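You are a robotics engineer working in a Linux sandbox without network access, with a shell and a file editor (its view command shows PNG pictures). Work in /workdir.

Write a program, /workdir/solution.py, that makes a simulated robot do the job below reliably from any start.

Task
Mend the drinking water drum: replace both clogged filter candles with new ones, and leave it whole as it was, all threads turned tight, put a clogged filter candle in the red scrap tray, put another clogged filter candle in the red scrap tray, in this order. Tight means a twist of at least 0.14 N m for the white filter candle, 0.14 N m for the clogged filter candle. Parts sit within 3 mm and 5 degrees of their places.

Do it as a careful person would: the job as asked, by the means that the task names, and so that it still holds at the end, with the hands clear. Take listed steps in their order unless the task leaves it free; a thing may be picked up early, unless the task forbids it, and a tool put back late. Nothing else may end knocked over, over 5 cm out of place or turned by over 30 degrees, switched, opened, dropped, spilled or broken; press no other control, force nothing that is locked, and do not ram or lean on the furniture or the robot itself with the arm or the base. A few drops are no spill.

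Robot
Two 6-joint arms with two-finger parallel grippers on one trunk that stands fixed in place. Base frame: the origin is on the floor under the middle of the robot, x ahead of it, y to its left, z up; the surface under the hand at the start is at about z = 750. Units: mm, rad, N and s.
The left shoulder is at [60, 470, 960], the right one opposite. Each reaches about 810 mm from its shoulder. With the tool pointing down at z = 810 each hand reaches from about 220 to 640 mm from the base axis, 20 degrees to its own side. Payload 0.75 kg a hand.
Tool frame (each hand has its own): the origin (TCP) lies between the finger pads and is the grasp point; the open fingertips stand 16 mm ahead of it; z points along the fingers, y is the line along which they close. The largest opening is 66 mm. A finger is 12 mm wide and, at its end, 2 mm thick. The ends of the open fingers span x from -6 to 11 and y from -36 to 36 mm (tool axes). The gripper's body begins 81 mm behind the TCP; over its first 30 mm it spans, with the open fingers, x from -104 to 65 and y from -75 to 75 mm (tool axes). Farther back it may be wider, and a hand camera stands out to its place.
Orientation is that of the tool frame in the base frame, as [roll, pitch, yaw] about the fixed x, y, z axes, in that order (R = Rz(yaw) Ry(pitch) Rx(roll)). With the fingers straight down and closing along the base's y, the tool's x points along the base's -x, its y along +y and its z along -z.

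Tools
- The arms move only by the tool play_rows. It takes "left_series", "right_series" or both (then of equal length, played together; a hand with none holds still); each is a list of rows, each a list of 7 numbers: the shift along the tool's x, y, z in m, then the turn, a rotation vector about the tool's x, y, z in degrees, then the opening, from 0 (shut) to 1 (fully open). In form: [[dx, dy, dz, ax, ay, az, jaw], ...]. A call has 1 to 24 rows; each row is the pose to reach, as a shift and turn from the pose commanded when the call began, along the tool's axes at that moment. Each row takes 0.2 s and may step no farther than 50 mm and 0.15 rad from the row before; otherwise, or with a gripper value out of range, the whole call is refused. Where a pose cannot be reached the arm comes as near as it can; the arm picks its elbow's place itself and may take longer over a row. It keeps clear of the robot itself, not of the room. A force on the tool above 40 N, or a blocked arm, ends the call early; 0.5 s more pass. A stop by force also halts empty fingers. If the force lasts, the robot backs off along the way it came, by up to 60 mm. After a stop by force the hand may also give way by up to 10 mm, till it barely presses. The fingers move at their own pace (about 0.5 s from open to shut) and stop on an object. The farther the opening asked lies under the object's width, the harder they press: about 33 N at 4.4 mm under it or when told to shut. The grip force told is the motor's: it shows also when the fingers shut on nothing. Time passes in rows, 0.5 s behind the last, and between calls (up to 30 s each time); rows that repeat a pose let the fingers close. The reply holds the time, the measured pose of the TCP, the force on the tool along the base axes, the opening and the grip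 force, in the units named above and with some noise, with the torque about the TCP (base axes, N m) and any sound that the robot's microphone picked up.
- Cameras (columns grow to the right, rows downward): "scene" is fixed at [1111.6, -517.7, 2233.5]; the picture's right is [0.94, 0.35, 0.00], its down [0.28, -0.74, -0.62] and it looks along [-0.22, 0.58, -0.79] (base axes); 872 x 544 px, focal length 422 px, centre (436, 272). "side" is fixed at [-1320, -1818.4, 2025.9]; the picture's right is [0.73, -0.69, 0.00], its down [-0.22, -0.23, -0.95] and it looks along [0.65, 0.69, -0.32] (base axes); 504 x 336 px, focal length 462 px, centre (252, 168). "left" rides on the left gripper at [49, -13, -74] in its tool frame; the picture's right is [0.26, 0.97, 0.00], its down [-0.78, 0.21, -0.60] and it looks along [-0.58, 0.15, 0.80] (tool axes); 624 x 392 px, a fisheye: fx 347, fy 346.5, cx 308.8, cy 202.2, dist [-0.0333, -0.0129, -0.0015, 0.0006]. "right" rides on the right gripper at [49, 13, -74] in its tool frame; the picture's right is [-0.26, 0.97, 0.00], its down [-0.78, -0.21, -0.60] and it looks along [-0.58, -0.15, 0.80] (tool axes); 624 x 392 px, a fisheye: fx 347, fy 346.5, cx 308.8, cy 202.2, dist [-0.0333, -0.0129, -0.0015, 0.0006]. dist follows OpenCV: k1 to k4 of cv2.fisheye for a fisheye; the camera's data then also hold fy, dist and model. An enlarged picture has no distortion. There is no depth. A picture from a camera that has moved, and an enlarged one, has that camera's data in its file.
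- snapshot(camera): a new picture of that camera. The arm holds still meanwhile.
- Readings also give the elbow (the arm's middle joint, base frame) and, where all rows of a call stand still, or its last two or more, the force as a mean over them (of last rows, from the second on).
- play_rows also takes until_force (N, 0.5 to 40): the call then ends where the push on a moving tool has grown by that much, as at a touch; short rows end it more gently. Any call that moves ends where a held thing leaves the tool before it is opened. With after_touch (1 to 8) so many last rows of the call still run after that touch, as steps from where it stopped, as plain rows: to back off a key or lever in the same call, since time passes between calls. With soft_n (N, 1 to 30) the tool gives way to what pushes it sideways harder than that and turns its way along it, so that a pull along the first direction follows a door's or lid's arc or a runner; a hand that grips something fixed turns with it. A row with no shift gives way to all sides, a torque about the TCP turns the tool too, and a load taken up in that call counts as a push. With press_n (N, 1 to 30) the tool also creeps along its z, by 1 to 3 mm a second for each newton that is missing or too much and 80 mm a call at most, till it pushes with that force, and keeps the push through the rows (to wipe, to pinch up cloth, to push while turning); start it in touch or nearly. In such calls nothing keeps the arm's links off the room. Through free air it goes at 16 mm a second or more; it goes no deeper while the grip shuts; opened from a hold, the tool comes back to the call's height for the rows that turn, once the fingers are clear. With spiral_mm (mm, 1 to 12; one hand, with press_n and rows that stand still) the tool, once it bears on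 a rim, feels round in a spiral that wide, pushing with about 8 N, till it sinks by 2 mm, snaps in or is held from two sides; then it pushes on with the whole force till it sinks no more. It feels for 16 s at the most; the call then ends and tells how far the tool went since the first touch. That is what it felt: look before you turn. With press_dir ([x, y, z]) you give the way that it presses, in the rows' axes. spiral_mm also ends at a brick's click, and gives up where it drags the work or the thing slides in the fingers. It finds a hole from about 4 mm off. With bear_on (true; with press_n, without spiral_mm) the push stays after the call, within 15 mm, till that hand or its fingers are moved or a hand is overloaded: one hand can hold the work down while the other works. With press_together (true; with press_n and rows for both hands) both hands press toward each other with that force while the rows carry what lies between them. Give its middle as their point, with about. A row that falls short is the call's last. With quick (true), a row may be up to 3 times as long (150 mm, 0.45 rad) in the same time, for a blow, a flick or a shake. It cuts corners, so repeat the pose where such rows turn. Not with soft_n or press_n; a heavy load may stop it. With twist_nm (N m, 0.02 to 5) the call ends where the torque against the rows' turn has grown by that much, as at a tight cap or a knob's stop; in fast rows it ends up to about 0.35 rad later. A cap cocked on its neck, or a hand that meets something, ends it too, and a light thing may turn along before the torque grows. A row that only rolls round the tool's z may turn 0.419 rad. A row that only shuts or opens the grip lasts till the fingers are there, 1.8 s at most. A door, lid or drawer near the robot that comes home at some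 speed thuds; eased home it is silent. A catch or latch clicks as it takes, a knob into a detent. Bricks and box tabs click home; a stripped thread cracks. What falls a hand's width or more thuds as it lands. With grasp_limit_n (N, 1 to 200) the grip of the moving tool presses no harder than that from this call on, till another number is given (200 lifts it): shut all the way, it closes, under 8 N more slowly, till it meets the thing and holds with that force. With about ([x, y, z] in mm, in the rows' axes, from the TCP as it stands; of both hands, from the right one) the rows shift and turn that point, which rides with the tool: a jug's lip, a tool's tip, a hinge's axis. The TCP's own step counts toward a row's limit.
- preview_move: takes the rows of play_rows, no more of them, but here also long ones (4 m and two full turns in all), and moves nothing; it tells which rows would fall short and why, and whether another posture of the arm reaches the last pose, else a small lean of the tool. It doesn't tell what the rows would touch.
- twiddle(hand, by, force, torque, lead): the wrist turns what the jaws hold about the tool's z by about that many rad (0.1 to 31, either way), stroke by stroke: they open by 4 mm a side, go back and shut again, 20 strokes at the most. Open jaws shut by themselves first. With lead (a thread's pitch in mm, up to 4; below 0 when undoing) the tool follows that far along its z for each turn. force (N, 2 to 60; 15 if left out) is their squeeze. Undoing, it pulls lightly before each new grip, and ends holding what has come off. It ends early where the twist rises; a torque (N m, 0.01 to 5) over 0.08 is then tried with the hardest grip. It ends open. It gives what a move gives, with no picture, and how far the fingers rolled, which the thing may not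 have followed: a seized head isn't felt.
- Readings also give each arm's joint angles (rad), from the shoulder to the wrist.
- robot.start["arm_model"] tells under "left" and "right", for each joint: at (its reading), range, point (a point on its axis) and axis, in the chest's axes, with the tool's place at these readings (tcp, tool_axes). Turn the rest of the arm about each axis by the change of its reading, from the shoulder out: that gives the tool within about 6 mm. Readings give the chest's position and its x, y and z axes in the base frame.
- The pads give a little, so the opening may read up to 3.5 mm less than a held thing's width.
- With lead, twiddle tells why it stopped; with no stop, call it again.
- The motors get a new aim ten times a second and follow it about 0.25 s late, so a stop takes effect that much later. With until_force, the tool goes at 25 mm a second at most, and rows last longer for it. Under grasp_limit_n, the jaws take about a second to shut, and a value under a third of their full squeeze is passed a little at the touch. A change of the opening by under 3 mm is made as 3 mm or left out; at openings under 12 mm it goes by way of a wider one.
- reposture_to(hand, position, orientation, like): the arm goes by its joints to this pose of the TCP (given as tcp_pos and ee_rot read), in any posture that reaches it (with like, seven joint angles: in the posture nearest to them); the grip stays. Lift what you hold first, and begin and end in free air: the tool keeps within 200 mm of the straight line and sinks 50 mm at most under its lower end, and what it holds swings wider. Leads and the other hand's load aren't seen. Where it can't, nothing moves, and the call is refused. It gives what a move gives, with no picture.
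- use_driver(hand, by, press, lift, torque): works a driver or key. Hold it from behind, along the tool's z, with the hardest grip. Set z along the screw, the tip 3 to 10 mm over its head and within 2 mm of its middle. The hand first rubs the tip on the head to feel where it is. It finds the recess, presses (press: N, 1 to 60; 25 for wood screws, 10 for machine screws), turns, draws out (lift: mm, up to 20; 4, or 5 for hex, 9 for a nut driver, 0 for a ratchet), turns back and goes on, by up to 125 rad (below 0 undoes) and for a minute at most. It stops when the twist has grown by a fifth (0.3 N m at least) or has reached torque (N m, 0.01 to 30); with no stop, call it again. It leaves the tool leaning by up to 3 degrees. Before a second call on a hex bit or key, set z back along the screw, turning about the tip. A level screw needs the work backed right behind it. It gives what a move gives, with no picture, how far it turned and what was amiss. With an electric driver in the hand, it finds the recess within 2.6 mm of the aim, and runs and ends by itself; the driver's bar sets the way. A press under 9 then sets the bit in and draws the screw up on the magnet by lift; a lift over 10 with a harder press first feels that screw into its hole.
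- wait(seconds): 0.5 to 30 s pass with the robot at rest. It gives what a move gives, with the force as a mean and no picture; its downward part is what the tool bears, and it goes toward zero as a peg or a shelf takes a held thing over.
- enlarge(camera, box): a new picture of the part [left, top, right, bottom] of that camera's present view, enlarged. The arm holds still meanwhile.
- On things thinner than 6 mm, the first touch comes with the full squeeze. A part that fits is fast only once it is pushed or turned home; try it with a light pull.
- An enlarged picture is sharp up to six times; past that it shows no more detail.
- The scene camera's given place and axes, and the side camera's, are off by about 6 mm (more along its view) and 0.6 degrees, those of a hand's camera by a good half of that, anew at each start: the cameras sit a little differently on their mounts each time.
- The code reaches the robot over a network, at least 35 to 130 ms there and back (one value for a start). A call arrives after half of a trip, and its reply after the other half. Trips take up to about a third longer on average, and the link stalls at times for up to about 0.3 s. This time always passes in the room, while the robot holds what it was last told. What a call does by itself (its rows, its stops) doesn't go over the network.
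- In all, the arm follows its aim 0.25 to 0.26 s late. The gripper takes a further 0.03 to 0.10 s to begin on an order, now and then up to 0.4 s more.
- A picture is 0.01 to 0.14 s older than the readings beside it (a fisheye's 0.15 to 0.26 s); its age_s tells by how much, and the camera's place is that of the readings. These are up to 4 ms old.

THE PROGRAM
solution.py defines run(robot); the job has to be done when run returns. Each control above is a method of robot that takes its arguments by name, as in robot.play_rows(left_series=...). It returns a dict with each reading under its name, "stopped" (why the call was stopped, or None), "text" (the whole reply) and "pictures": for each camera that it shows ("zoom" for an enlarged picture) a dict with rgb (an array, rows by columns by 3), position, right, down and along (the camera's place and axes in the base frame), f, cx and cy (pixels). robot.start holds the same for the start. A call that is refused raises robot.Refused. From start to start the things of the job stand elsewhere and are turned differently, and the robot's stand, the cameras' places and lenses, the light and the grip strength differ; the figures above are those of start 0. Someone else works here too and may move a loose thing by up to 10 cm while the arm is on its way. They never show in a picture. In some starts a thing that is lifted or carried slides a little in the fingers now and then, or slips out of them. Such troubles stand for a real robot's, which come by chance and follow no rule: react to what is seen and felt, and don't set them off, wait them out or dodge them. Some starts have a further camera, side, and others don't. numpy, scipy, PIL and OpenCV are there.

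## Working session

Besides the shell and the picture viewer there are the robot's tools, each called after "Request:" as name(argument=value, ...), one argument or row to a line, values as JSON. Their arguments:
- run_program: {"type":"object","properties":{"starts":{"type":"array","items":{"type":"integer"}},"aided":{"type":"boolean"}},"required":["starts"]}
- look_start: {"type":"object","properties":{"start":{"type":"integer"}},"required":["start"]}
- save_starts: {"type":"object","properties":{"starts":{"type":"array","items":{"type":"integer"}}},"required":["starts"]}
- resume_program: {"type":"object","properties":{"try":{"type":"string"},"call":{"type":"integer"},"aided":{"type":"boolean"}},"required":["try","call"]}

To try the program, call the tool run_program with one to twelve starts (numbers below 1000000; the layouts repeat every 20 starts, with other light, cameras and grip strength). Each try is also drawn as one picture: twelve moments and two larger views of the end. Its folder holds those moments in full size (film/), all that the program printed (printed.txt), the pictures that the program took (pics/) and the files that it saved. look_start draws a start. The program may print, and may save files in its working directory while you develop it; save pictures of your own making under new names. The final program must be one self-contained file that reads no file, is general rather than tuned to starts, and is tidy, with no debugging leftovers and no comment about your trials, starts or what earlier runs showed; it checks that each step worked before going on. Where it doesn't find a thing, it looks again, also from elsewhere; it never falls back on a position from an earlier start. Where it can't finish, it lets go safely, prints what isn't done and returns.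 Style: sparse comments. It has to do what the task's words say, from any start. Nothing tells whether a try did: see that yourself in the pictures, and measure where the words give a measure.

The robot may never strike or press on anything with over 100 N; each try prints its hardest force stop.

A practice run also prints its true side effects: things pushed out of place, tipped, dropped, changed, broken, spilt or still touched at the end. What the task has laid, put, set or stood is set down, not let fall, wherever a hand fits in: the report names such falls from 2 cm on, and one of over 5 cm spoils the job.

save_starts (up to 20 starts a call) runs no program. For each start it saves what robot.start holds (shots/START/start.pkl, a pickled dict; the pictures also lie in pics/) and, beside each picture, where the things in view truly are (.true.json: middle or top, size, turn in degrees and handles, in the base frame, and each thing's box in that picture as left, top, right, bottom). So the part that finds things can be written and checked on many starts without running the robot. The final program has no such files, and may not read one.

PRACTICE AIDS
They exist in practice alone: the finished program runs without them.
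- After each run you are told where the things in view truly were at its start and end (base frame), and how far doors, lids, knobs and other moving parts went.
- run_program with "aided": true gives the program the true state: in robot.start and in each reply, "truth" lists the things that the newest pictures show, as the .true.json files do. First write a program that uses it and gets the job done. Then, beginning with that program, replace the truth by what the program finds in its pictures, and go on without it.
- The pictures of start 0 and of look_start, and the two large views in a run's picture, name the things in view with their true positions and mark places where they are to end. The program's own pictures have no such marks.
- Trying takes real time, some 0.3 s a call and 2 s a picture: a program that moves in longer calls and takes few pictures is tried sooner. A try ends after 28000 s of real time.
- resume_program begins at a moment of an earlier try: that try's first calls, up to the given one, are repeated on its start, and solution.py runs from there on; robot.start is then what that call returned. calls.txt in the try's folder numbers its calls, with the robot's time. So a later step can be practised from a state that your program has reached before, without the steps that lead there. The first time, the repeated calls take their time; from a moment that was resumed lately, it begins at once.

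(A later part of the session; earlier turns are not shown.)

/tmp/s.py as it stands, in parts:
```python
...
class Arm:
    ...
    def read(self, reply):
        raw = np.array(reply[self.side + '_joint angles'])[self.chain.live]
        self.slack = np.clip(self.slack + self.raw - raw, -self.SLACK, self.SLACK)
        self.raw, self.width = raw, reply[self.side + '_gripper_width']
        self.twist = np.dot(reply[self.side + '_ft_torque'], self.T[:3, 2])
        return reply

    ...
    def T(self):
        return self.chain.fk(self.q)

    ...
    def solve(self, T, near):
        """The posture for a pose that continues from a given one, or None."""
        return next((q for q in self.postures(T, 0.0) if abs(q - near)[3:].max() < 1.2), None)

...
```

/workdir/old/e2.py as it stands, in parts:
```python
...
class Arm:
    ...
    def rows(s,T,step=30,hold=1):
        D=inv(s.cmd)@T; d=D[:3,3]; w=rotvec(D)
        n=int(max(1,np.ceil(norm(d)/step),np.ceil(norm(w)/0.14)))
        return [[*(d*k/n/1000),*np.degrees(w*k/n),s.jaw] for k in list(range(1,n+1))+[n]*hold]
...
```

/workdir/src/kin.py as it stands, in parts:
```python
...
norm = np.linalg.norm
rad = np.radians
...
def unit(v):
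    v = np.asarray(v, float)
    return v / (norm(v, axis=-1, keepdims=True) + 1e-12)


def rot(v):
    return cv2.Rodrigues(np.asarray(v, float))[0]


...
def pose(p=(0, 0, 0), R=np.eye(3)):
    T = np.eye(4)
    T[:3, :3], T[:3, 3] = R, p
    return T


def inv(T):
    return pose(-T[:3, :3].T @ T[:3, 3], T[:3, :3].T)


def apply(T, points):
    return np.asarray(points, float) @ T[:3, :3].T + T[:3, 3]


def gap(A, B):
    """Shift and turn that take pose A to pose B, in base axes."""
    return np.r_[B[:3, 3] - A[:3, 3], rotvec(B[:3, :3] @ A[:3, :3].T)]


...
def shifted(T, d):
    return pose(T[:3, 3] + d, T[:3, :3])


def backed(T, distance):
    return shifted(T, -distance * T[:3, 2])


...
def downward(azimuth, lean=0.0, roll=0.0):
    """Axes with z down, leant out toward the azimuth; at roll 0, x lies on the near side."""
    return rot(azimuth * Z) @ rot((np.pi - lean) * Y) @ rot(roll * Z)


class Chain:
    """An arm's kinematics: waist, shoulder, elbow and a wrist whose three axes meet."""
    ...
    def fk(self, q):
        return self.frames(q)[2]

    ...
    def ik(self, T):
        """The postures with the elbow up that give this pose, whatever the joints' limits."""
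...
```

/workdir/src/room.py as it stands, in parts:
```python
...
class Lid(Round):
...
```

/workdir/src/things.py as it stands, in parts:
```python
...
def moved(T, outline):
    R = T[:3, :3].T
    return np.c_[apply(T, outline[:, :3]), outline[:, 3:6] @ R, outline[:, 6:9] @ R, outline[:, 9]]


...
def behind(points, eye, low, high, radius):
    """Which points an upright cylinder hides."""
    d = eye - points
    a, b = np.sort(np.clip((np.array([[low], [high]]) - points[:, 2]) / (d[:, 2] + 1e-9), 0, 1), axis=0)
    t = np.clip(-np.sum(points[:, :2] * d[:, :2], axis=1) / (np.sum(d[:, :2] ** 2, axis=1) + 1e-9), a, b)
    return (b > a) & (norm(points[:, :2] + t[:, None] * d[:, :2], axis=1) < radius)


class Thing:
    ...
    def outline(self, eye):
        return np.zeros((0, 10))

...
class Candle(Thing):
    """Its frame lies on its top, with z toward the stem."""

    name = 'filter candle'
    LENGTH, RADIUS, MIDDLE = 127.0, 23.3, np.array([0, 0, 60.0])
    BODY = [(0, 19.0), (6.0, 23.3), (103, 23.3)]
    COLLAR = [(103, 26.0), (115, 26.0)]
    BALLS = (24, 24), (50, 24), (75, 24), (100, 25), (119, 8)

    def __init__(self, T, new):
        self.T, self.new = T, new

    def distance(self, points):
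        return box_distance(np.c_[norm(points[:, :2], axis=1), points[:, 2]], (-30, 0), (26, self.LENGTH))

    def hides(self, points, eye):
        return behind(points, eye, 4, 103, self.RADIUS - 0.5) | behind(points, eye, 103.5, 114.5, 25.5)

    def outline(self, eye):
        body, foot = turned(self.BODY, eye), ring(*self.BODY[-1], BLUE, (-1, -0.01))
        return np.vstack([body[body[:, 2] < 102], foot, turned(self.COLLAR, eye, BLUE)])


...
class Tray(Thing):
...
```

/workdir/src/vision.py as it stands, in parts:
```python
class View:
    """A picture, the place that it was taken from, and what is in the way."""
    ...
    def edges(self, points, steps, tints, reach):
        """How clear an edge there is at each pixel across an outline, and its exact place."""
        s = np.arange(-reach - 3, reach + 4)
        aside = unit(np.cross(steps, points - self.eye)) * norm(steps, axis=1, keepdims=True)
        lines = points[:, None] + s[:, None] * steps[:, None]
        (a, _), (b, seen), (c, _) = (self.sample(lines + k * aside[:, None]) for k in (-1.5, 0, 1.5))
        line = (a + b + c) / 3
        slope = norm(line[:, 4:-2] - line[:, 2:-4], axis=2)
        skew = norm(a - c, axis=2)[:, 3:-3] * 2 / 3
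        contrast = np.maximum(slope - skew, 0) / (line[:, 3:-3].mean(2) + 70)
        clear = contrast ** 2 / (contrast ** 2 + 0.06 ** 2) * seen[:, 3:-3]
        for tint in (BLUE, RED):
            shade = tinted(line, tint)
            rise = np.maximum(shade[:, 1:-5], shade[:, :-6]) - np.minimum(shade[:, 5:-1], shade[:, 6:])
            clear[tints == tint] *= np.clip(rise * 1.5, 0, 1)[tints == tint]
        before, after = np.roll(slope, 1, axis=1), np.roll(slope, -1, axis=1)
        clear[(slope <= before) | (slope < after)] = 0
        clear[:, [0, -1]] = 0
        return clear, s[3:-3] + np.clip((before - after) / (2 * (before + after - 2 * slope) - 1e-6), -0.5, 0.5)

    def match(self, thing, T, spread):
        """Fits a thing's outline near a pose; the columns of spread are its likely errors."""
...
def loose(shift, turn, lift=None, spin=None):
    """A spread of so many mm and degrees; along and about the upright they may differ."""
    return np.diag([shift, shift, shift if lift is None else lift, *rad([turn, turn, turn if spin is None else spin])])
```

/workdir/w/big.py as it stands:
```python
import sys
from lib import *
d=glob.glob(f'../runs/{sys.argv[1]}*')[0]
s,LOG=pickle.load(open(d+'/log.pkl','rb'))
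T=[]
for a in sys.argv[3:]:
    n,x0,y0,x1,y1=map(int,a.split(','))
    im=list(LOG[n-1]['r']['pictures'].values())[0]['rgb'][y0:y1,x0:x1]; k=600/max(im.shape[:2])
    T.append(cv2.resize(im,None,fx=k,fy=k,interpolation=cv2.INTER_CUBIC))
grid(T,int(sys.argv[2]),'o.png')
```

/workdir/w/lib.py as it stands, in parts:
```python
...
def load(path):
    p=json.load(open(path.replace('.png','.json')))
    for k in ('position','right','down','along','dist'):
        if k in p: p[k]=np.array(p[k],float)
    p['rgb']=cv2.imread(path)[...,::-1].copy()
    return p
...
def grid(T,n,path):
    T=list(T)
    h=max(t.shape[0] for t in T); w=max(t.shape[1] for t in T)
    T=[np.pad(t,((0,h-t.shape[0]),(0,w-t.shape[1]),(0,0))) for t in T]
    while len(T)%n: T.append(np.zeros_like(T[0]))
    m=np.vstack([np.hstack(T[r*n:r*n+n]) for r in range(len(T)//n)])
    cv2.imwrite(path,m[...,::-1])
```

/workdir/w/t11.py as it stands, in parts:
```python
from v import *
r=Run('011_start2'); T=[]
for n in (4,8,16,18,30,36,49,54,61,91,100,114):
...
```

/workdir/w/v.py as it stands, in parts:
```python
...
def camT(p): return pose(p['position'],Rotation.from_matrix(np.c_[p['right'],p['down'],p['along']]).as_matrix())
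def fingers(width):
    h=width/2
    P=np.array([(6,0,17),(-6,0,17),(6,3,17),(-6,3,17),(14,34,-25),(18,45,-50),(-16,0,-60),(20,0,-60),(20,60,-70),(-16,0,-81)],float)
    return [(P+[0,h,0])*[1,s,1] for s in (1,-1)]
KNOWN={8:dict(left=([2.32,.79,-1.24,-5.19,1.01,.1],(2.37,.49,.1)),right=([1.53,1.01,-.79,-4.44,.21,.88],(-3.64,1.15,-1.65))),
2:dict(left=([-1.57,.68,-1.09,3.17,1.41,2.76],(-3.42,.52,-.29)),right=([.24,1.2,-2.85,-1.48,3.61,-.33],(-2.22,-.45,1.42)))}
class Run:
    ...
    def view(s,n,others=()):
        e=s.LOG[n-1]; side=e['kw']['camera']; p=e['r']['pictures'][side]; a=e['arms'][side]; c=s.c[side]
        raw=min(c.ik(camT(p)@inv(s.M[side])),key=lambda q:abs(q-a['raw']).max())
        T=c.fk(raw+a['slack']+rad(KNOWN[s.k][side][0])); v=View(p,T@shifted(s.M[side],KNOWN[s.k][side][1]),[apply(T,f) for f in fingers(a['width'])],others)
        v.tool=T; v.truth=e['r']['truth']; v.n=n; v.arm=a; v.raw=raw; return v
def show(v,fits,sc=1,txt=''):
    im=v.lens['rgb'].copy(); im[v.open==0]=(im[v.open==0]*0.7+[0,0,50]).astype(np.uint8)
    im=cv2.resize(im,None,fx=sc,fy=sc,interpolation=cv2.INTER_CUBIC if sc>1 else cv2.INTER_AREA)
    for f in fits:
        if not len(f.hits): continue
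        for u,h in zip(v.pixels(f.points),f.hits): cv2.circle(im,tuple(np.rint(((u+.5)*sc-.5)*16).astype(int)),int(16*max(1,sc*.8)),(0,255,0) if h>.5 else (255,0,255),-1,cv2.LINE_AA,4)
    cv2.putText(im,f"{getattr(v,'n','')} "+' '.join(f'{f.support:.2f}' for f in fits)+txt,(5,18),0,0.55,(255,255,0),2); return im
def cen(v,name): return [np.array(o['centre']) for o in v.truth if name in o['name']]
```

View /workdir/w/o.png

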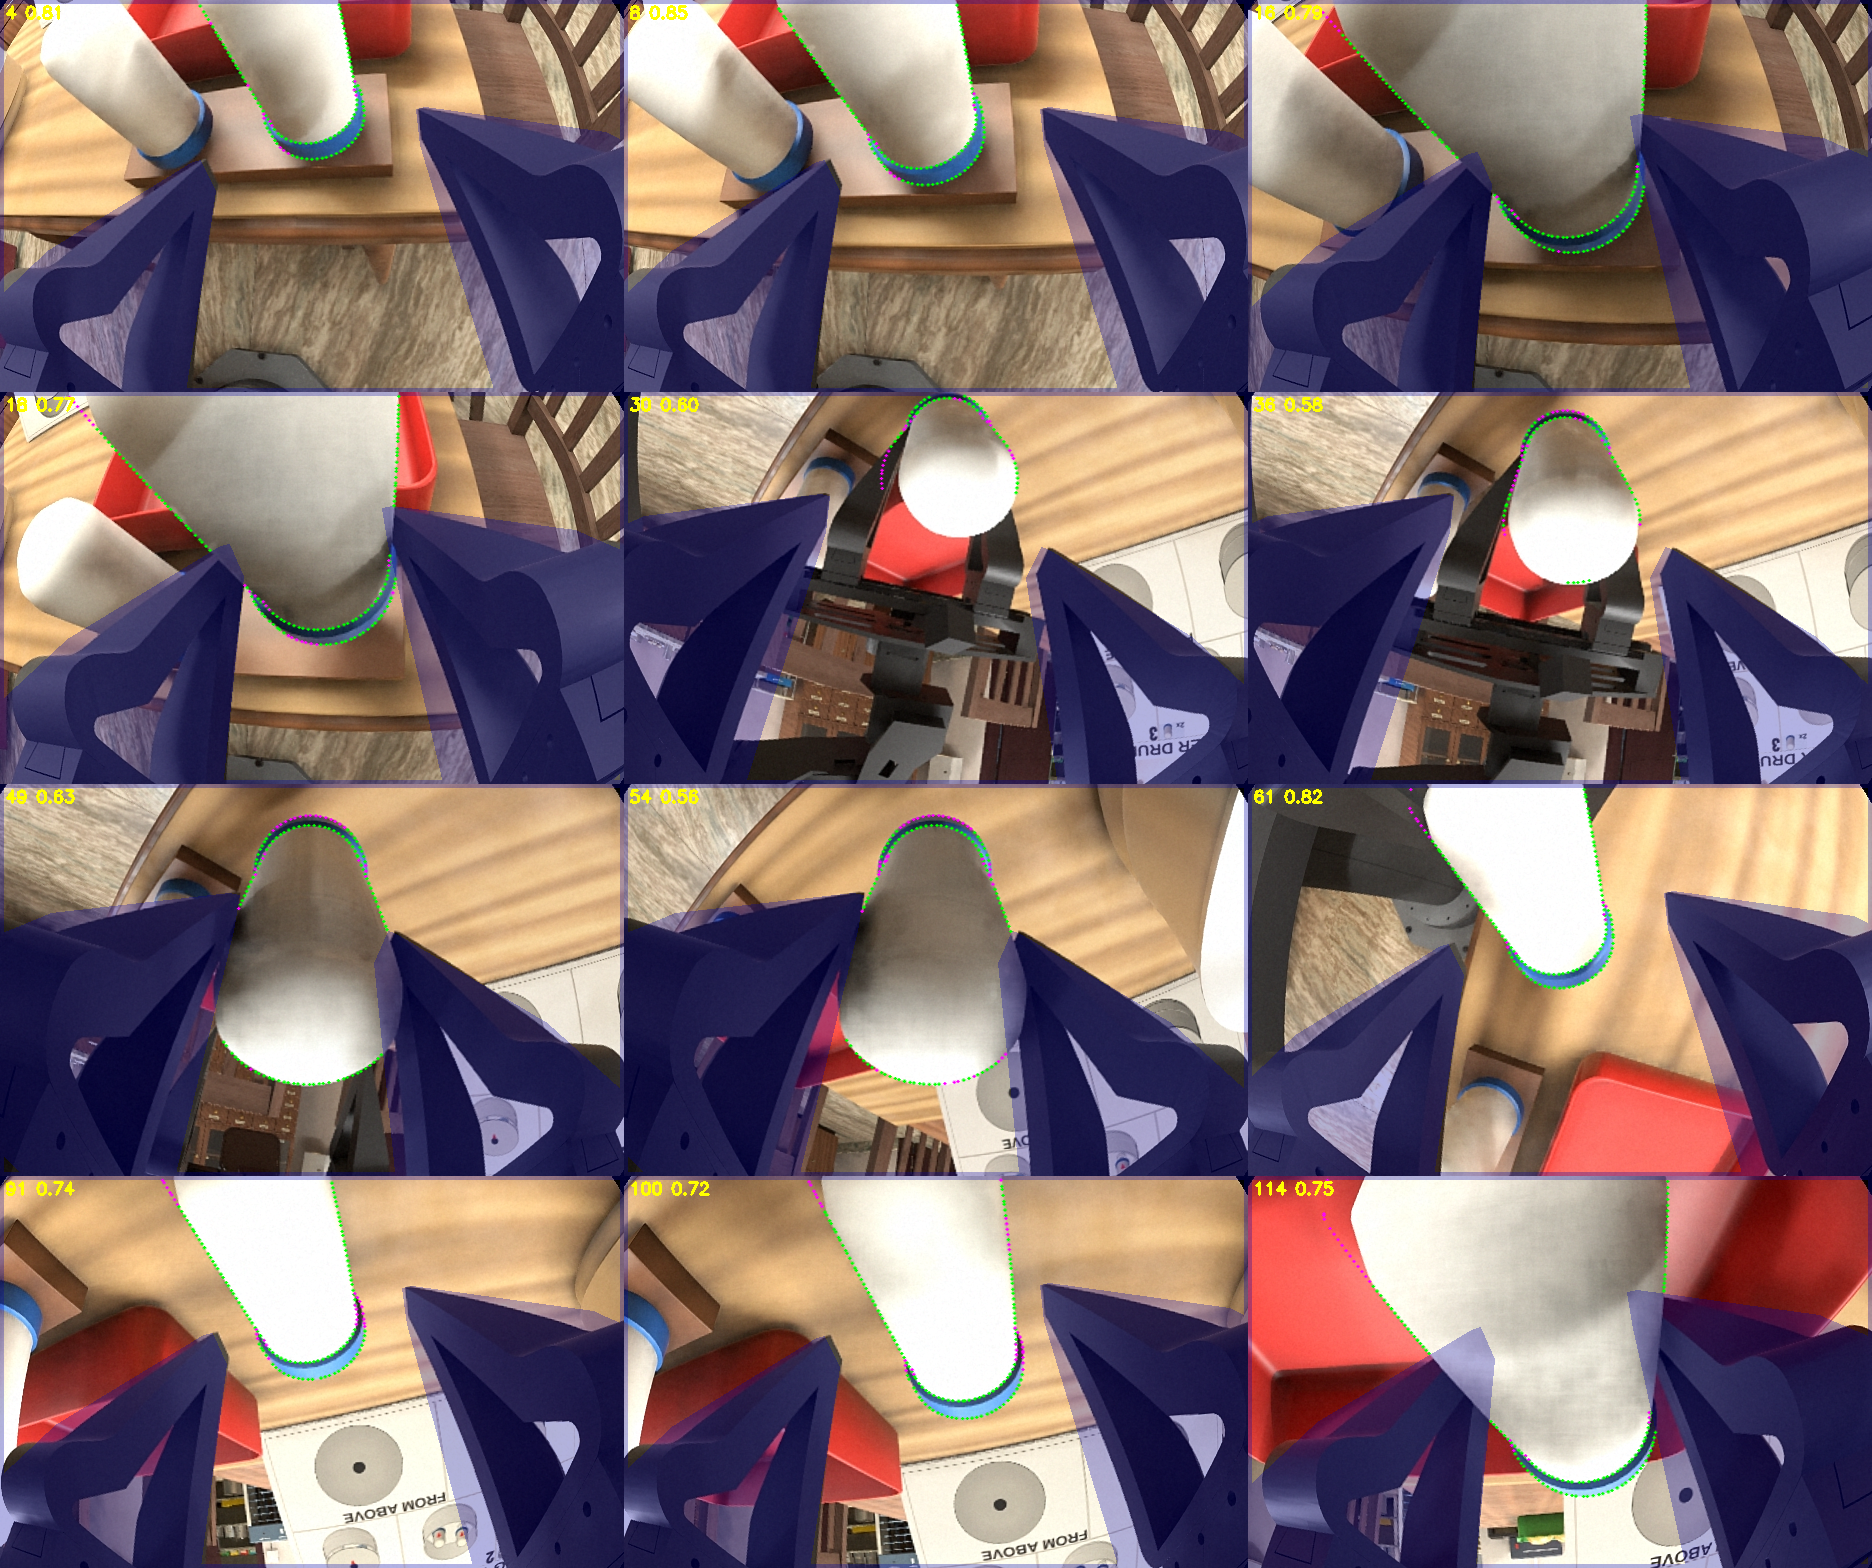

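```bash
cd /workdir && python - <<'E'
s=open('src/things.py').read()
s=s.replace("behind(points, eye, 4, 103, self.RADIUS - 0.5) | behind(points, eye, 103.5, 114.5, 25.5)","behind(points, eye, self.BODY[-2][0], self.BODY[-1][0], self.RADIUS - 0.2) | behind(points, eye, 104, 114, 25.5)")
s=s.replace("BODY = [(0, 19.0), (6.0, 23.3), (103, 23.3)]","BODY = [(0, 14.0), (5.0, 20.0), (14, 23.3), (103, 23.3)]")
open('src/things.py','w').write(s)
E
cat > w/t12.py <<'E'
from v import *
from scipy.optimize import minimize
D=[]
r=Run('011_start2')
for n in (4,8,16,18,28,30,36,42,49,54,58,61,65,91,100,107,114,121):
    v=r.view(n); cs=cen(v,'white'); c=min(cs,key=lambda c:norm(c-v.tool[:3,3]))
    z=-Z if n<20 else v.tool[:3,2] if 28<n<=58 else (v.tool[:3,:3]@rot(-rad(60)*Y))[:,2]
    x=unit(np.cross(z,[.3,.9,.1])); D.append([v,backed(pose(c,np.c_[x,np.cross(z,x),z]),63.5),c])
    if n<20:
        c=max(cs,key=lambda c:norm(c-v.tool[:3,3])); z=-Z; D.append([v,backed(pose(c,downward(0)),63.5),c])
r=Run('011_start8')
for n in (24,31,37,52,81,91,140,161,190,193):
    v=r.view(n); cs=cen(v,'clog')
    for c in cs:
        if n in(24,31,193,81,91) or norm(c-v.tool[:3,3])<70: D.append([v,backed(pose(c,downward(0)),63.5),c])
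c=Candle(None,True)
def setp(p):
    Candle.RADIUS=p[0]; Candle.BODY=[(0,p[1]),(p[2],p[3]),(p[4],p[0]),(p[5],p[0])]; Candle.COLLAR=[(p[5],26),(p[6],26)]
p=np.array([23.3,14,5,20,14,103,115.])
sig=np.array([1,3,2,2,3,3,1.])
for it in range(8):
    setp(p); H=np.diag(1/sig**2)*.01; g=np.zeros(len(p)); F=[]; H[6,6]+=0.0
    for d in D:
        v=d[0]; f=v.match(c,d[1],loose(5,4) if it<3 else loose(2,1.5)); F.append(f)
        if it>=2: d[1]=f.T
        setp(p); P,S,t=v.outline(c,f.T); cl,pl=v.edges(P,S,t,10); k=(cl*np.exp(-pl**2/18)).argmax(1); i=np.arange(len(P)); res=pl[i,k]; w=cl[i,k]/(1+(res/(2 if it<4 else 1))**2)**2
        N=S/np.sum(S**2,1,keepdims=True); J=np.c_[N,np.cross(P-f.T[:3,3],N)]; K=[]
        from scipy.spatial import cKDTree
        def sd(pp):
            setp(pp); rows=moved(f.T,c.outline(apply(inv(f.T),v.eye))); 
            a=unit(rows[:,:3]-v.eye); j=cKDTree(a).query(unit(P-v.eye))[1]; return np.sum((rows[j,:3]-P)*N,1)
        b=sd(p); K=np.array([(sd(p+e*.05)-b)/.05 for e in np.eye(len(p))]).T; K[abs(K)>15]=0; setp(p)
        A=J.T*w@J+np.diag([1e-3]*3+[10]*3); B=J.T*w@K
        H+=K.T*w@K-B.T@np.linalg.solve(A,B); g+=K.T@(w*res)-B.T@np.linalg.solve(A,J.T@(w*res))
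    p=p+np.linalg.solve(H,g); print(p,np.sqrt(np.diag(np.linalg.inv(H))),np.mean([f.support for f in F]))
for d,f in zip(D,F): print(d[0].n,round(f.support,2),apply(f.T,63.5*Z)-d[2],f.T[:3,2])
vs=list(dict.fromkeys(d[0] for d in D))
grid([show(v,[f for f in F if f.view is v],0.6) for v in vs],5,'o.png')
E
cd w; python t12.py
```

```text
[ 23.59  14.39   5.72  21.    14.31  99.88 113.09] [0.03 0.25 0.2  0.07 0.17 0.26 0.32] 0.6509633
[ 23.6   14.37   5.84  21.1   14.81  99.62 112.78] [0.03 0.34 0.27 0.05 0.29 0.31 0.37] 0.72777545
[ 23.62  14.34   5.88  21.13  14.96  99.57 112.77] [0.03 0.34 0.26 0.05 0.29 0.3  0.36] 0.733074
[ 23.62  14.29   5.92  21.13  15.02  99.57 112.78] [0.03 0.35 0.28 0.05 0.3  0.32 0.37] 0.7372537
[ 23.6   14.29   5.9   21.1   15.    99.44 112.61] [0.03 0.35 0.27 0.05 0.3  0.32 0.38] 0.73766744
[ 23.59  14.3    5.88  21.1   14.98  99.38 112.53] [0.03 0.31 0.24 0.05 0.27 0.29 0.36] 0.7371588
[ 23.59  14.24   5.93  21.09  15.03  99.41 112.56] [0.03 0.36 0.28 0.05 0.31 0.32 0.38] 0.7379687
[ 23.59  14.28   5.9   21.09  15.    99.39 112.53] [0.03 0.35 0.27 0.05 0.3  0.32 0.38] 0.7383897
4 0.86 [12.22  6.18  3.75] [ 0.05  0.01 -1.  ]
4 0.41 [11.9   4.07 -6.03] [-0.03 -0.08 -1.  ]
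8 0.89 [12.29  8.16  6.5 ] [ 0.06  0.03 -1.  ]
8 0.4 [12.46  6.21 -1.88] [-0.01 -0.06 -1.  ]
16 0.93 [12.05  4.15  2.71] [ 0.05  0.04 -1.  ]
16 0.8 [14.48  4.8   6.35] [ 0.06  0.04 -1.  ]
18 0.88 [10.66  6.87  6.19] [ 0.05  0.04 -1.  ]
18 0.89 [15.31  7.07  8.97] [ 0.04  0.   -1.  ]
28 0.9 [-2.76  0.43 -1.07] [ 0.2  -0.4  -0.89]
30 0.83 [ 5.61 -3.14 -5.21] [ 0.21 -0.41 -0.89]
36 0.81 [ 6.07 -0.48 -1.96] [ 0.22 -0.41 -0.89]
42 0.81 [ 5.27  0.31 -1.92] [ 0.22 -0.4  -0.89]
49 0.79 [ 1.92 -3.58 -2.03] [ 0.22 -0.4  -0.89]
54 0.77 [ 0.49 -3.69 -2.2 ] [ 0.07 -0.1  -0.99]
58 0.79 [ 6.23  0.27 -2.3 ] [ 0.22 -0.39 -0.89]
61 0.92 [ 0.06 -2.72 -6.15] [ 0.2  -0.39 -0.9 ]
65 0.92 [-2.92 -0.93 -2.02] [ 0.21 -0.39 -0.9 ]
91 0.85 [10.93  0.52  4.02] [ 1.   -0.01  0.04]
100 0.84 [6.44 4.27 2.84] [ 1.   -0.01  0.04]
107 0.78 [5.25 4.73 1.58] [ 1.   -0.04  0.03]
114 0.92 [6.08 6.17 1.1 ] [0.95 0.3  0.02]
121 0.86 [9.15 1.56 2.13] [0.95 0.3  0.03]
24 0.46 [-9.25 -1.16 -6.72] [-0.14 -0.02 -0.99]
24 0.35 [-8.98 -1.53 -4.18] [-0.04 -0.01 -1.  ]
31 0.77 [-3.96 -0.47 -2.9 ] [ 0.    0.01 -1.  ]
31 0.84 [-3.72 -1.48 -3.1 ] [-0.    0.01 -1.  ]
37 0.83 [-2.12  1.28 -2.53] [-0.  0. -1.]
52 0.87 [-1.89  1.46 -2.18] [-0.    0.01 -1.  ]
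81 0.64 [ 8.15 -2.34 -2.83] [-0.01 -0.   -1.  ]
81 0.49 [ 0.43 -3.55 -3.  ] [-0.04 -0.01 -1.  ]
91 0.45 [ 2.71 -2.22 -2.3 ] [-0.    0.01 -1.  ]
91 0.41 [ 0.62 -2.32 -2.28] [-0.05 -0.06 -1.  ]
140 0.84 [-2.04  0.37 -2.64] [-0.  0. -1.]
161 0.84 [-2.63  0.35 -2.65] [-0.    0.01 -1.  ]
190 0.87 [-2.45 -3.14 -2.62] [-0.  0. -1.]
193 0.45 [-1.6  -2.35 -5.01] [-0.15 -0.01 -0.99]
193 0.35 [-1.14 -1.94 -1.15] [-0.01 -0.01 -1.  ]
```

View /workdir/w/o.png

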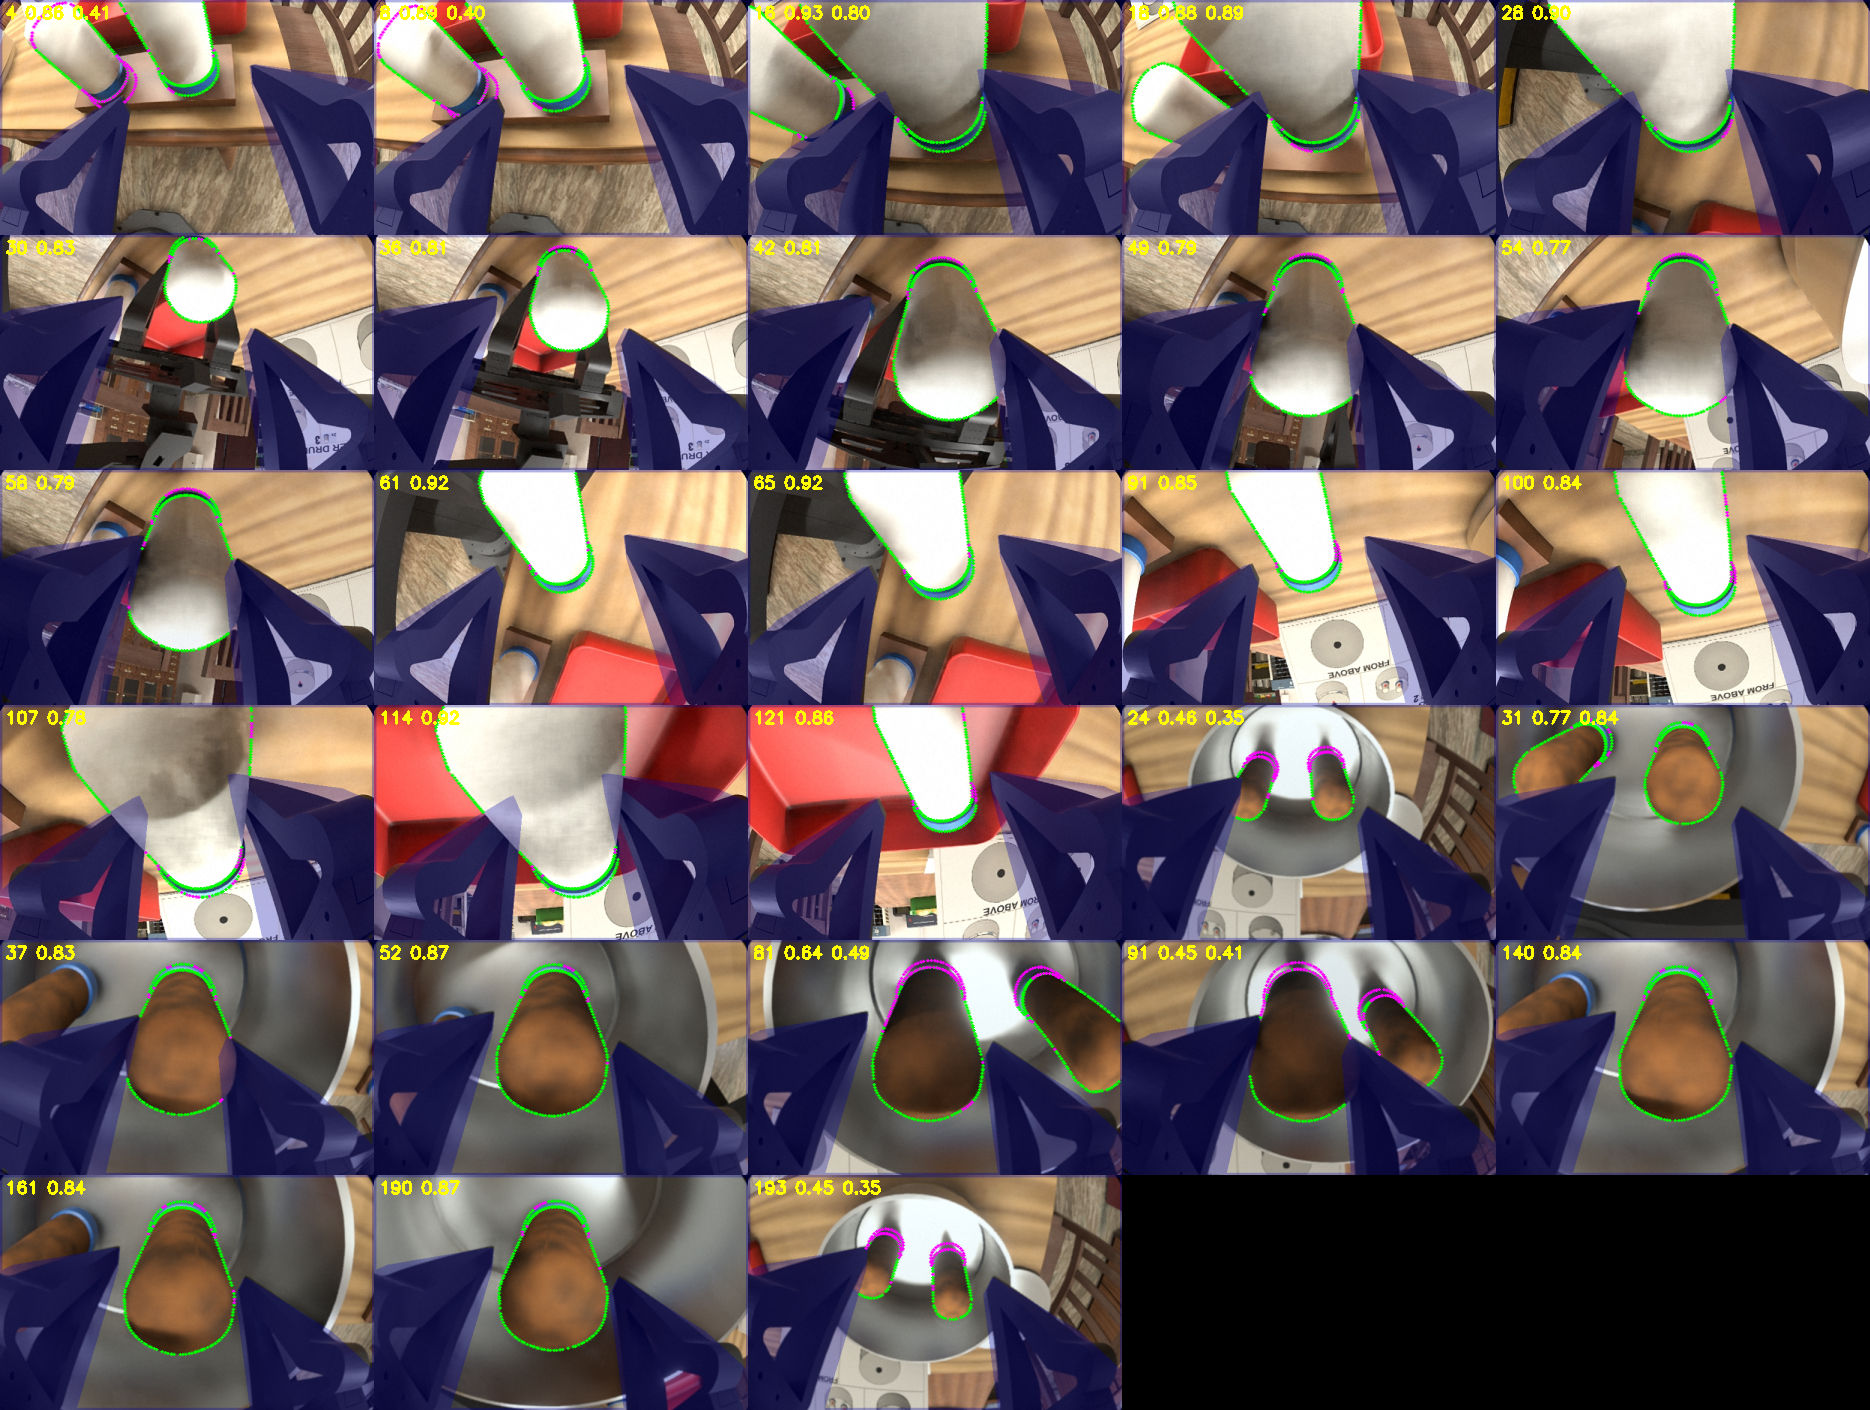

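```bash
cd /workdir && python - <<'E'
s=open('src/things.py').read()
s=s.replace("BODY = [(0, 14.0), (5.0, 20.0), (14, 23.3), (103, 23.3)]","BODY = [(0.5, 5.0), (2.5, 14.3), (8.4, 21.1), (17.5, 23.6), (102, 23.6)]").replace("COLLAR = [(103, 26.0), (115, 26.0)]","COLLAR = [(102, 26.0), (115, 26.0)]").replace("127.0, 23.3,","127.0, 23.6,").replace("body[:, 2] < 102","body[:, 2] < 101").replace("eye, 104, 114","eye, 103, 114")
open('src/things.py','w').write(s)
s=open('src/vision.py').read()
s=s.replace("np.clip(rise * 1.5, 0, 1)","np.clip(0.3 + rise * 1.5, 0.3, 1)")
open('src/vision.py','w').write(s)
E
cd w; python - <<'E'
from v import *
r=Run('011_start8'); print([o for o in r.view(24).truth])
E
python big.py 011_start8 3 2,160,0,480,200 20,160,60,480,260 245,160,0,480,200 246,0,0,900,900 24,100,0,520,300 92,0,0,900,900
```

```text
[{'name': 'drum lid', 'centre': [653.0, 521.0, 780.0], 'size': [226.0, 226.0, 43.0], 'yaw': -90.0, 'tilt': 0, 'foot_top_z': [759.0, 802.0]}, {'name': 'white filter candle', 'centre': [385.0, -95.0, 826.0], 'size': [52.0, 52.0, 127.0], 'yaw': -90.0, 'tilt': 0, 'foot_top_z': [763.0, 890.0]}, {'name': 'white filter candle', 'centre': [385.0, -185.0, 826.0], 'size': [52.0, 52.0, 127.0], 'yaw': -90.0, 'tilt': 0, 'foot_top_z': [763.0, 890.0]}, {'name': 'clogged filter candle', 'centre': [480.0, 400.0, 849.0], 'size': [52.0, 52.0, 127.0], 'yaw': -90.0, 'tilt': 0, 'foot_top_z': [785.0, 912.0]}, {'name': 'clogged filter candle', 'centre': [480.0, 300.0, 849.0], 'size': [52.0, 52.0, 127.0], 'yaw': -90.0, 'tilt': 0, 'foot_top_z': [785.0, 912.0]}, {'name': 'scrap', 'top': [523.0, -135.0, 763.0], 'size': [214.0, 164.0], 'yaw': -90.0}, {'name': 'filter drum', 'centre': [480.0, 350.0, 838.0], 'size': [223.0, 223.0, 158.0], 'yaw': -90.0, 'tilt': 0, 'foot_top_z':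 [759.0, 917.0]}, {'name': 'red scrap tray', 'centre': [523.0, -135.0, 786.0], 'size': [220.0, 170.0, 55.0], 'yaw': -90.0, 'tilt': 0, 'foot_top_z': [759.0, 814.0]}, {'name': 'filter board', 'centre': [615.0, 150.0, 762.0], 'size': [870.0, 560.0, 25.0], 'yaw': -90.0, 'tilt': 0, 'foot_top_z': [750.0, 775.0]}]
```

View /workdir/w/o.png

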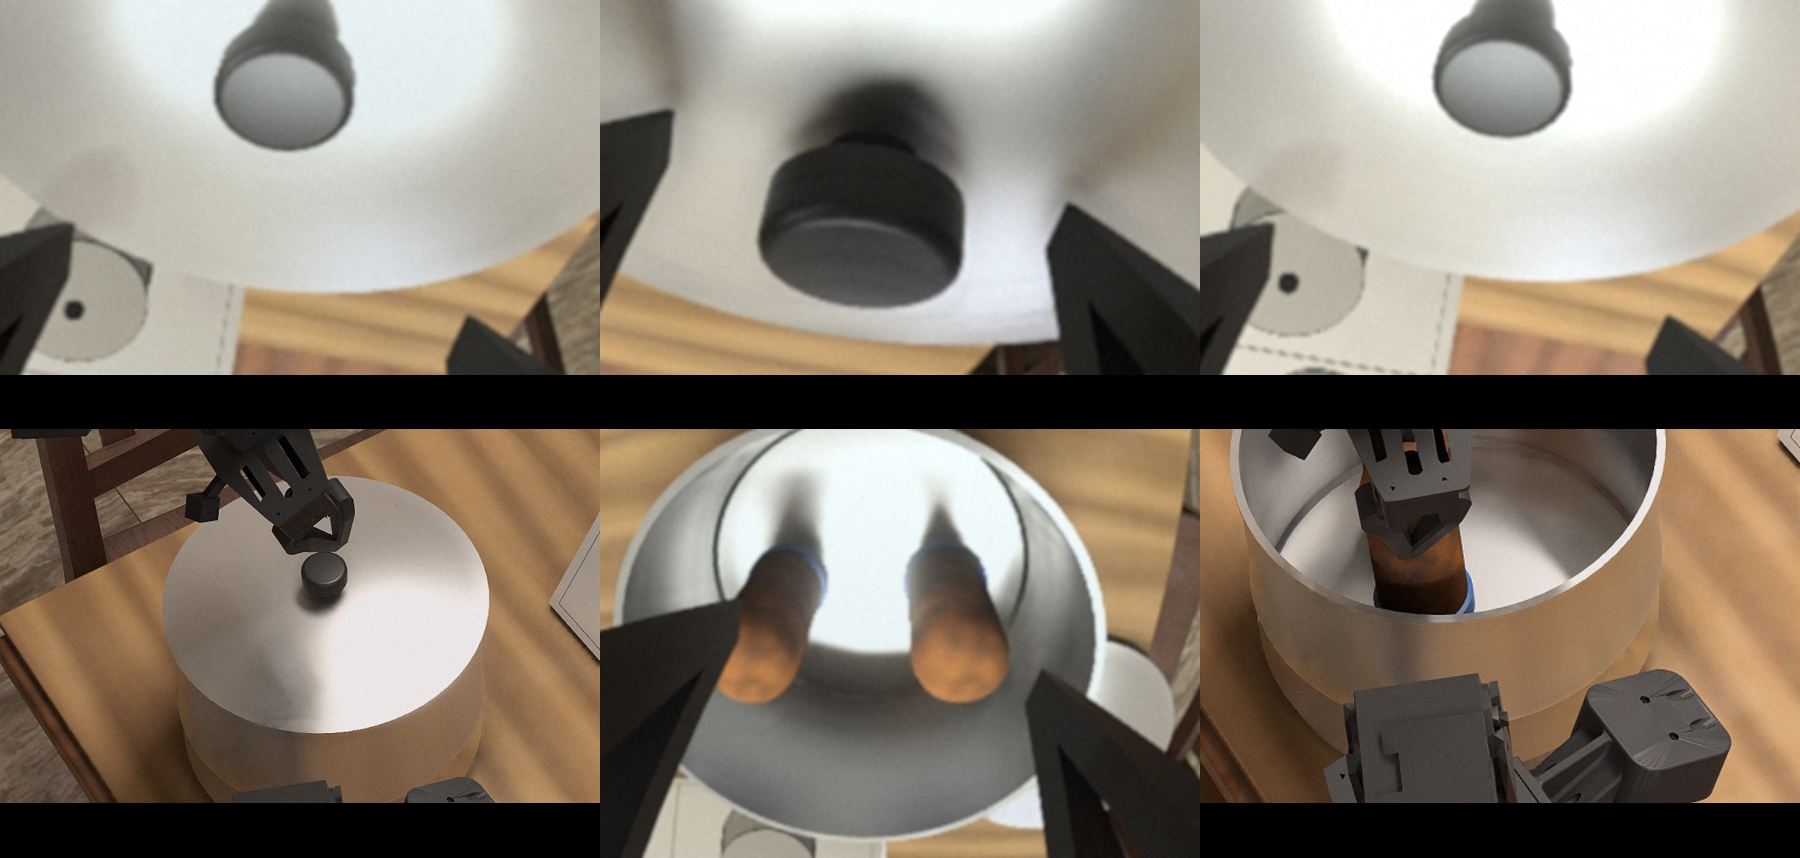

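```bash
cd /workdir/w && cat >> v.py <<'E'
from scipy.spatial import cKDTree
def fit_shape(c,D,setp,p,sig,spread,iters=7,prior=None):
    p=np.array(p,float); sig=np.array(sig,float)
    for it in range(iters):
        setp(p); H=np.diag(1/sig**2)*.1; g=np.zeros(len(p)); F=[]
        for d in D:
            v=d[0]; f=v.match(c,d[1],spread); F.append(f)
            if f.support<0.3: continue
            P,S,t=v.outline(c,f.T); cl,pl=v.edges(P,S,t,10); k=(cl*np.exp(-pl**2/18)).argmax(1); i=np.arange(len(P)); res=pl[i,k]; w=cl[i,k]/(1+(res/(2.5 if it<3 else 1))**2)**2
            N=S/np.sum(S**2,1,keepdims=True); J=np.c_[N,np.cross(P-f.T[:3,3],N)]
            def sd(pp):
                setp(pp); rows=moved(f.T,c.outline(apply(inv(f.T),v.eye))); 
                j=cKDTree(rows[:,:3]).query(P)[1]; return np.sum((rows[j,:3]-P)*N,1)
            b=sd(p); K=np.array([(sd(p+e*.02)-b)/.02 for e in np.eye(len(p))]).T; K[abs(K)>15]=0; setp(p)
            A=J.T*w@J+np.diag([1e-3]*3+[10]*3); B=J.T*w@K
            H+=K.T*w@K-B.T@np.linalg.solve(A,B); g+=K.T@(w*res)-B.T@np.linalg.solve(A,J.T@(w*res))
        p=p+np.linalg.solve(H,g); print(p,np.sqrt(np.diag(np.linalg.inv(H))),np.mean([f.support for f in F]).round(3))
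    return F
def old(k):
    s,LOG=pickle.load(open(f'/workdir/runs/005_start{k}/log.pkl','rb')); out=[]
    for n,e in enumerate(LOG):
        if e['tag']!='snap': continue
        side=e['side']; c=Chain(s,side); M=inv(c.fk(np.array(s[side+'_joint angles'])[c.live]))@camT(s['pictures'][side]); p=e['r']['pictures'][side]
        q=np.array(e['q']); q=q[c.live] if len(q)==7 else q
        raw=min(c.ik(camT(p)@inv(M)),key=lambda a:abs(a-q).max()); T=c.fk(raw+rad(KNOWN[k][side][0]))
        v=View(p,T@shifted(M,KNOWN[k][side][1]),[apply(T,f) for f in fingers(66)]); v.n=f'{k}{side[0]}{n}'; v.raw=raw; v.tool=T; out.append(v)
    return out
E
cat > t13.py <<'E'
from v import *
D=[];DT=[]
for k,p in ((8,[480,350,909]),(2,[530,250,909])):
    for v in old(k):
        if len(v.outline(Lid(None),pose(p))[0])>70: D.append([v,pose(p)])
        if len(v.outline(Tray(None),pose(np.add(p,[43,-485,-150])))[0])>50: DT.append([v,pose(np.add(p,[43,-485,-150]))])
r=Run('011_start8')
for n in (2,13,20,196,207,214,245):
    v=r.view(n); D.append([v,pose(cen(v,'lid')[0]-21.2*Z)])
def setp(p): Lid.KNOB=[(p[0],p[1]),(p[2],p[1]),(p[2]+1.5,p[1]-1.5)]
F=fit_shape(Lid(None),D,setp,[31,15.5,41.5],[2,1,2],loose(5,1.5))
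for d,f in zip(D,F): print(d[0].n,round(f.support,2),gap(d[1],f.T)*[1,1,1,57,57,57])
def sett(p): Tray.HALF=np.array(p)
G=fit_shape(Tray(None),DT,sett,[85,110],[2,1e-3],loose(5,1.5))
for d,f in zip(DT,G): print(d[0].n,round(f.support,2),gap(d[1],f.T)*[1,1,1,57,57,57])
grid([show(f.view,[f],0.5) for f in F+G],6,'o.png')
E
python t13.py
```

```text
[30.55 15.43 40.91] [0.16 0.03 0.1 ] 0.812
[30.53 15.42 40.88] [0.15 0.03 0.09] 0.824
[30.53 15.42 40.88] [0.15 0.03 0.09] 0.824
[30.53 15.43 40.86] [0.17 0.03 0.1 ] 0.824
[30.54 15.44 40.86] [0.17 0.03 0.1 ] 0.824
[30.54 15.44 40.86] [0.17 0.03 0.1 ] 0.825
[30.54 15.44 40.86] [0.17 0.03 0.1 ] 0.824
8l1 0.87 [ 0.44  2.04  0.99  0.19  0.25 -0.  ]
8l3 0.85 [-0.53  3.31  3.66  0.29  0.33 -0.  ]
8l5 0.86 [-1.92 -3.43  3.78 -0.05 -0.1  -0.  ]
8l7 0.89 [-1.41  0.75  2.29  0.15  0.28  0.  ]
8l9 0.81 [-0.3  -0.82  3.15 -0.08 -0.04  0.  ]
8l11 0.84 [-0.98  0.68  2.05  0.04  0.07  0.  ]
8l13 0.79 [-0.96 -0.09  2.29 -0.23  0.14  0.  ]
8l15 0.87 [-1.63 -1.44  3.35  0.14  0.07 -0.  ]
8l17 0.82 [ 2.53 -2.69  5.09 -0.22 -0.63  0.  ]
8l19 0.81 [-1.47 -1.24  3.14 -0.09  0.4   0.  ]
8l21 0.86 [-0.94  0.9   4.87  0.83 -0.08  0.  ]
2l1 0.83 [ 2.91 -0.86  3.67  0.17 -0.29  0.  ]
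2l3 0.8 [ 0.83  1.37  5.97  0.08 -0.41  0.  ]
2l5 0.84 [-0.8  -1.96  2.62  0.09 -0.23 -0.  ]
2l7 0.75 [-0.36  0.96  3.99 -0.6  -0.06 -0.  ]
2l9 0.77 [-2.36  0.06  1.28  0.23  0.18 -0.  ]
2l11 0.78 [-0.94  0.71  2.68  0.05  0.07  0.  ]
2l13 0.74 [-1.78  0.27  2.99 -0.03  0.37  0.  ]
2l15 0.83 [-1.17 -0.96  3.68  0.28 -0.13  0.  ]
2l17 0.84 [ 0.26 -0.12  3.6   0.45 -0.33  0.  ]
2l19 0.8 [ 1.86  0.5   5.26 -0.39 -0.4  -0.  ]
2l21 0.83 [-0.52  1.71  4.28  0.81 -0.24  0.  ]
2 0.79 [ 3.33 -2.89  3.1  -0.57  0.02  0.  ]
13 0.82 [ 2.55 -1.35  3.07 -0.01  0.25  0.  ]
20 0.92 [ 2.43 -2.89 -0.86 -0.57  0.32  0.  ]
196 0.85 [ 5.41 -3.3  -6.83 -0.37  0.18  0.  ]
207 0.9 [ 2.91 -7.36 -1.36 -0.65  0.51 -0.  ]
214 0.79 [ 2.44 -0.15  2.63 -0.87  0.07  0.  ]
245 0.77 [ 2.35 -0.61  4.71 -0.31  0.19  0.  ]
[ 85.77 110.  ] [0.14 0.  ] 0.745
[ 86.01 110.  ] [0.14 0.  ] 0.741
[ 86.1 110. ] [0.14 0.  ] 0.745
[ 85.99 110.  ] [0.15 0.  ] 0.75
[ 85.97 110.  ] [0.15 0.  ] 0.746
[ 85.96 110.  ] [0.15 0.  ] 0.743
[ 85.92 110.  ] [0.15 0.  ] 0.741
8r24 0.64 [ 3.89 -1.56 -4.93 -0.73  0.36  0.39]
8r26 0.69 [ 0.36 -5.64 -0.72 -1.1  -3.54 -1.78]
8r28 0.68 [ 2.58  2.02 -2.85 -0.08  0.63  0.66]
8r30 0.85 [ 1.04 -3.82 -1.86  1.78  1.33  0.62]
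8r32 0.92 [-1.84  2.17 -5.47  0.12  0.48  0.09]
8r34 0.92 [-1.22  2.67 -4.55  0.13  0.76  0.3 ]
8r36 0.63 [-1.03  4.09 -2.48  0.53  1.32  0.9 ]
8r38 0.64 [ 2.73 -0.33 -3.87 -0.61  0.49  0.08]
2l11 0.58 [-3.88 -5.39 -2.52 -0.24 -0.8   0.83]
2r24 0.61 [-1.21  0.08 -2.6  -0.89 -5.56 -0.94]
2r26 0.73 [-2.1  -2.11 -0.34 -2.09 -3.05 -0.91]
2r28 0.66 [ 0.4   5.22 -6.2  -0.36  0.61  0.11]
2r30 0.86 [-4.53 -5.05  2.08  1.06  0.29 -0.14]
2r32 0.89 [ 2.98 -1.36 -3.33 -0.24  0.56 -0.43]
2r34 0.88 [ 0.86 -0.76 -3.4  -0.22  1.19 -0.24]
2r36 0.74 [-1.08 -1.8   4.84 -1.78 -3.53 -1.48]
2r38 0.69 [ 0.65  3.24 -5.96  0.11  1.11  0.41]
```

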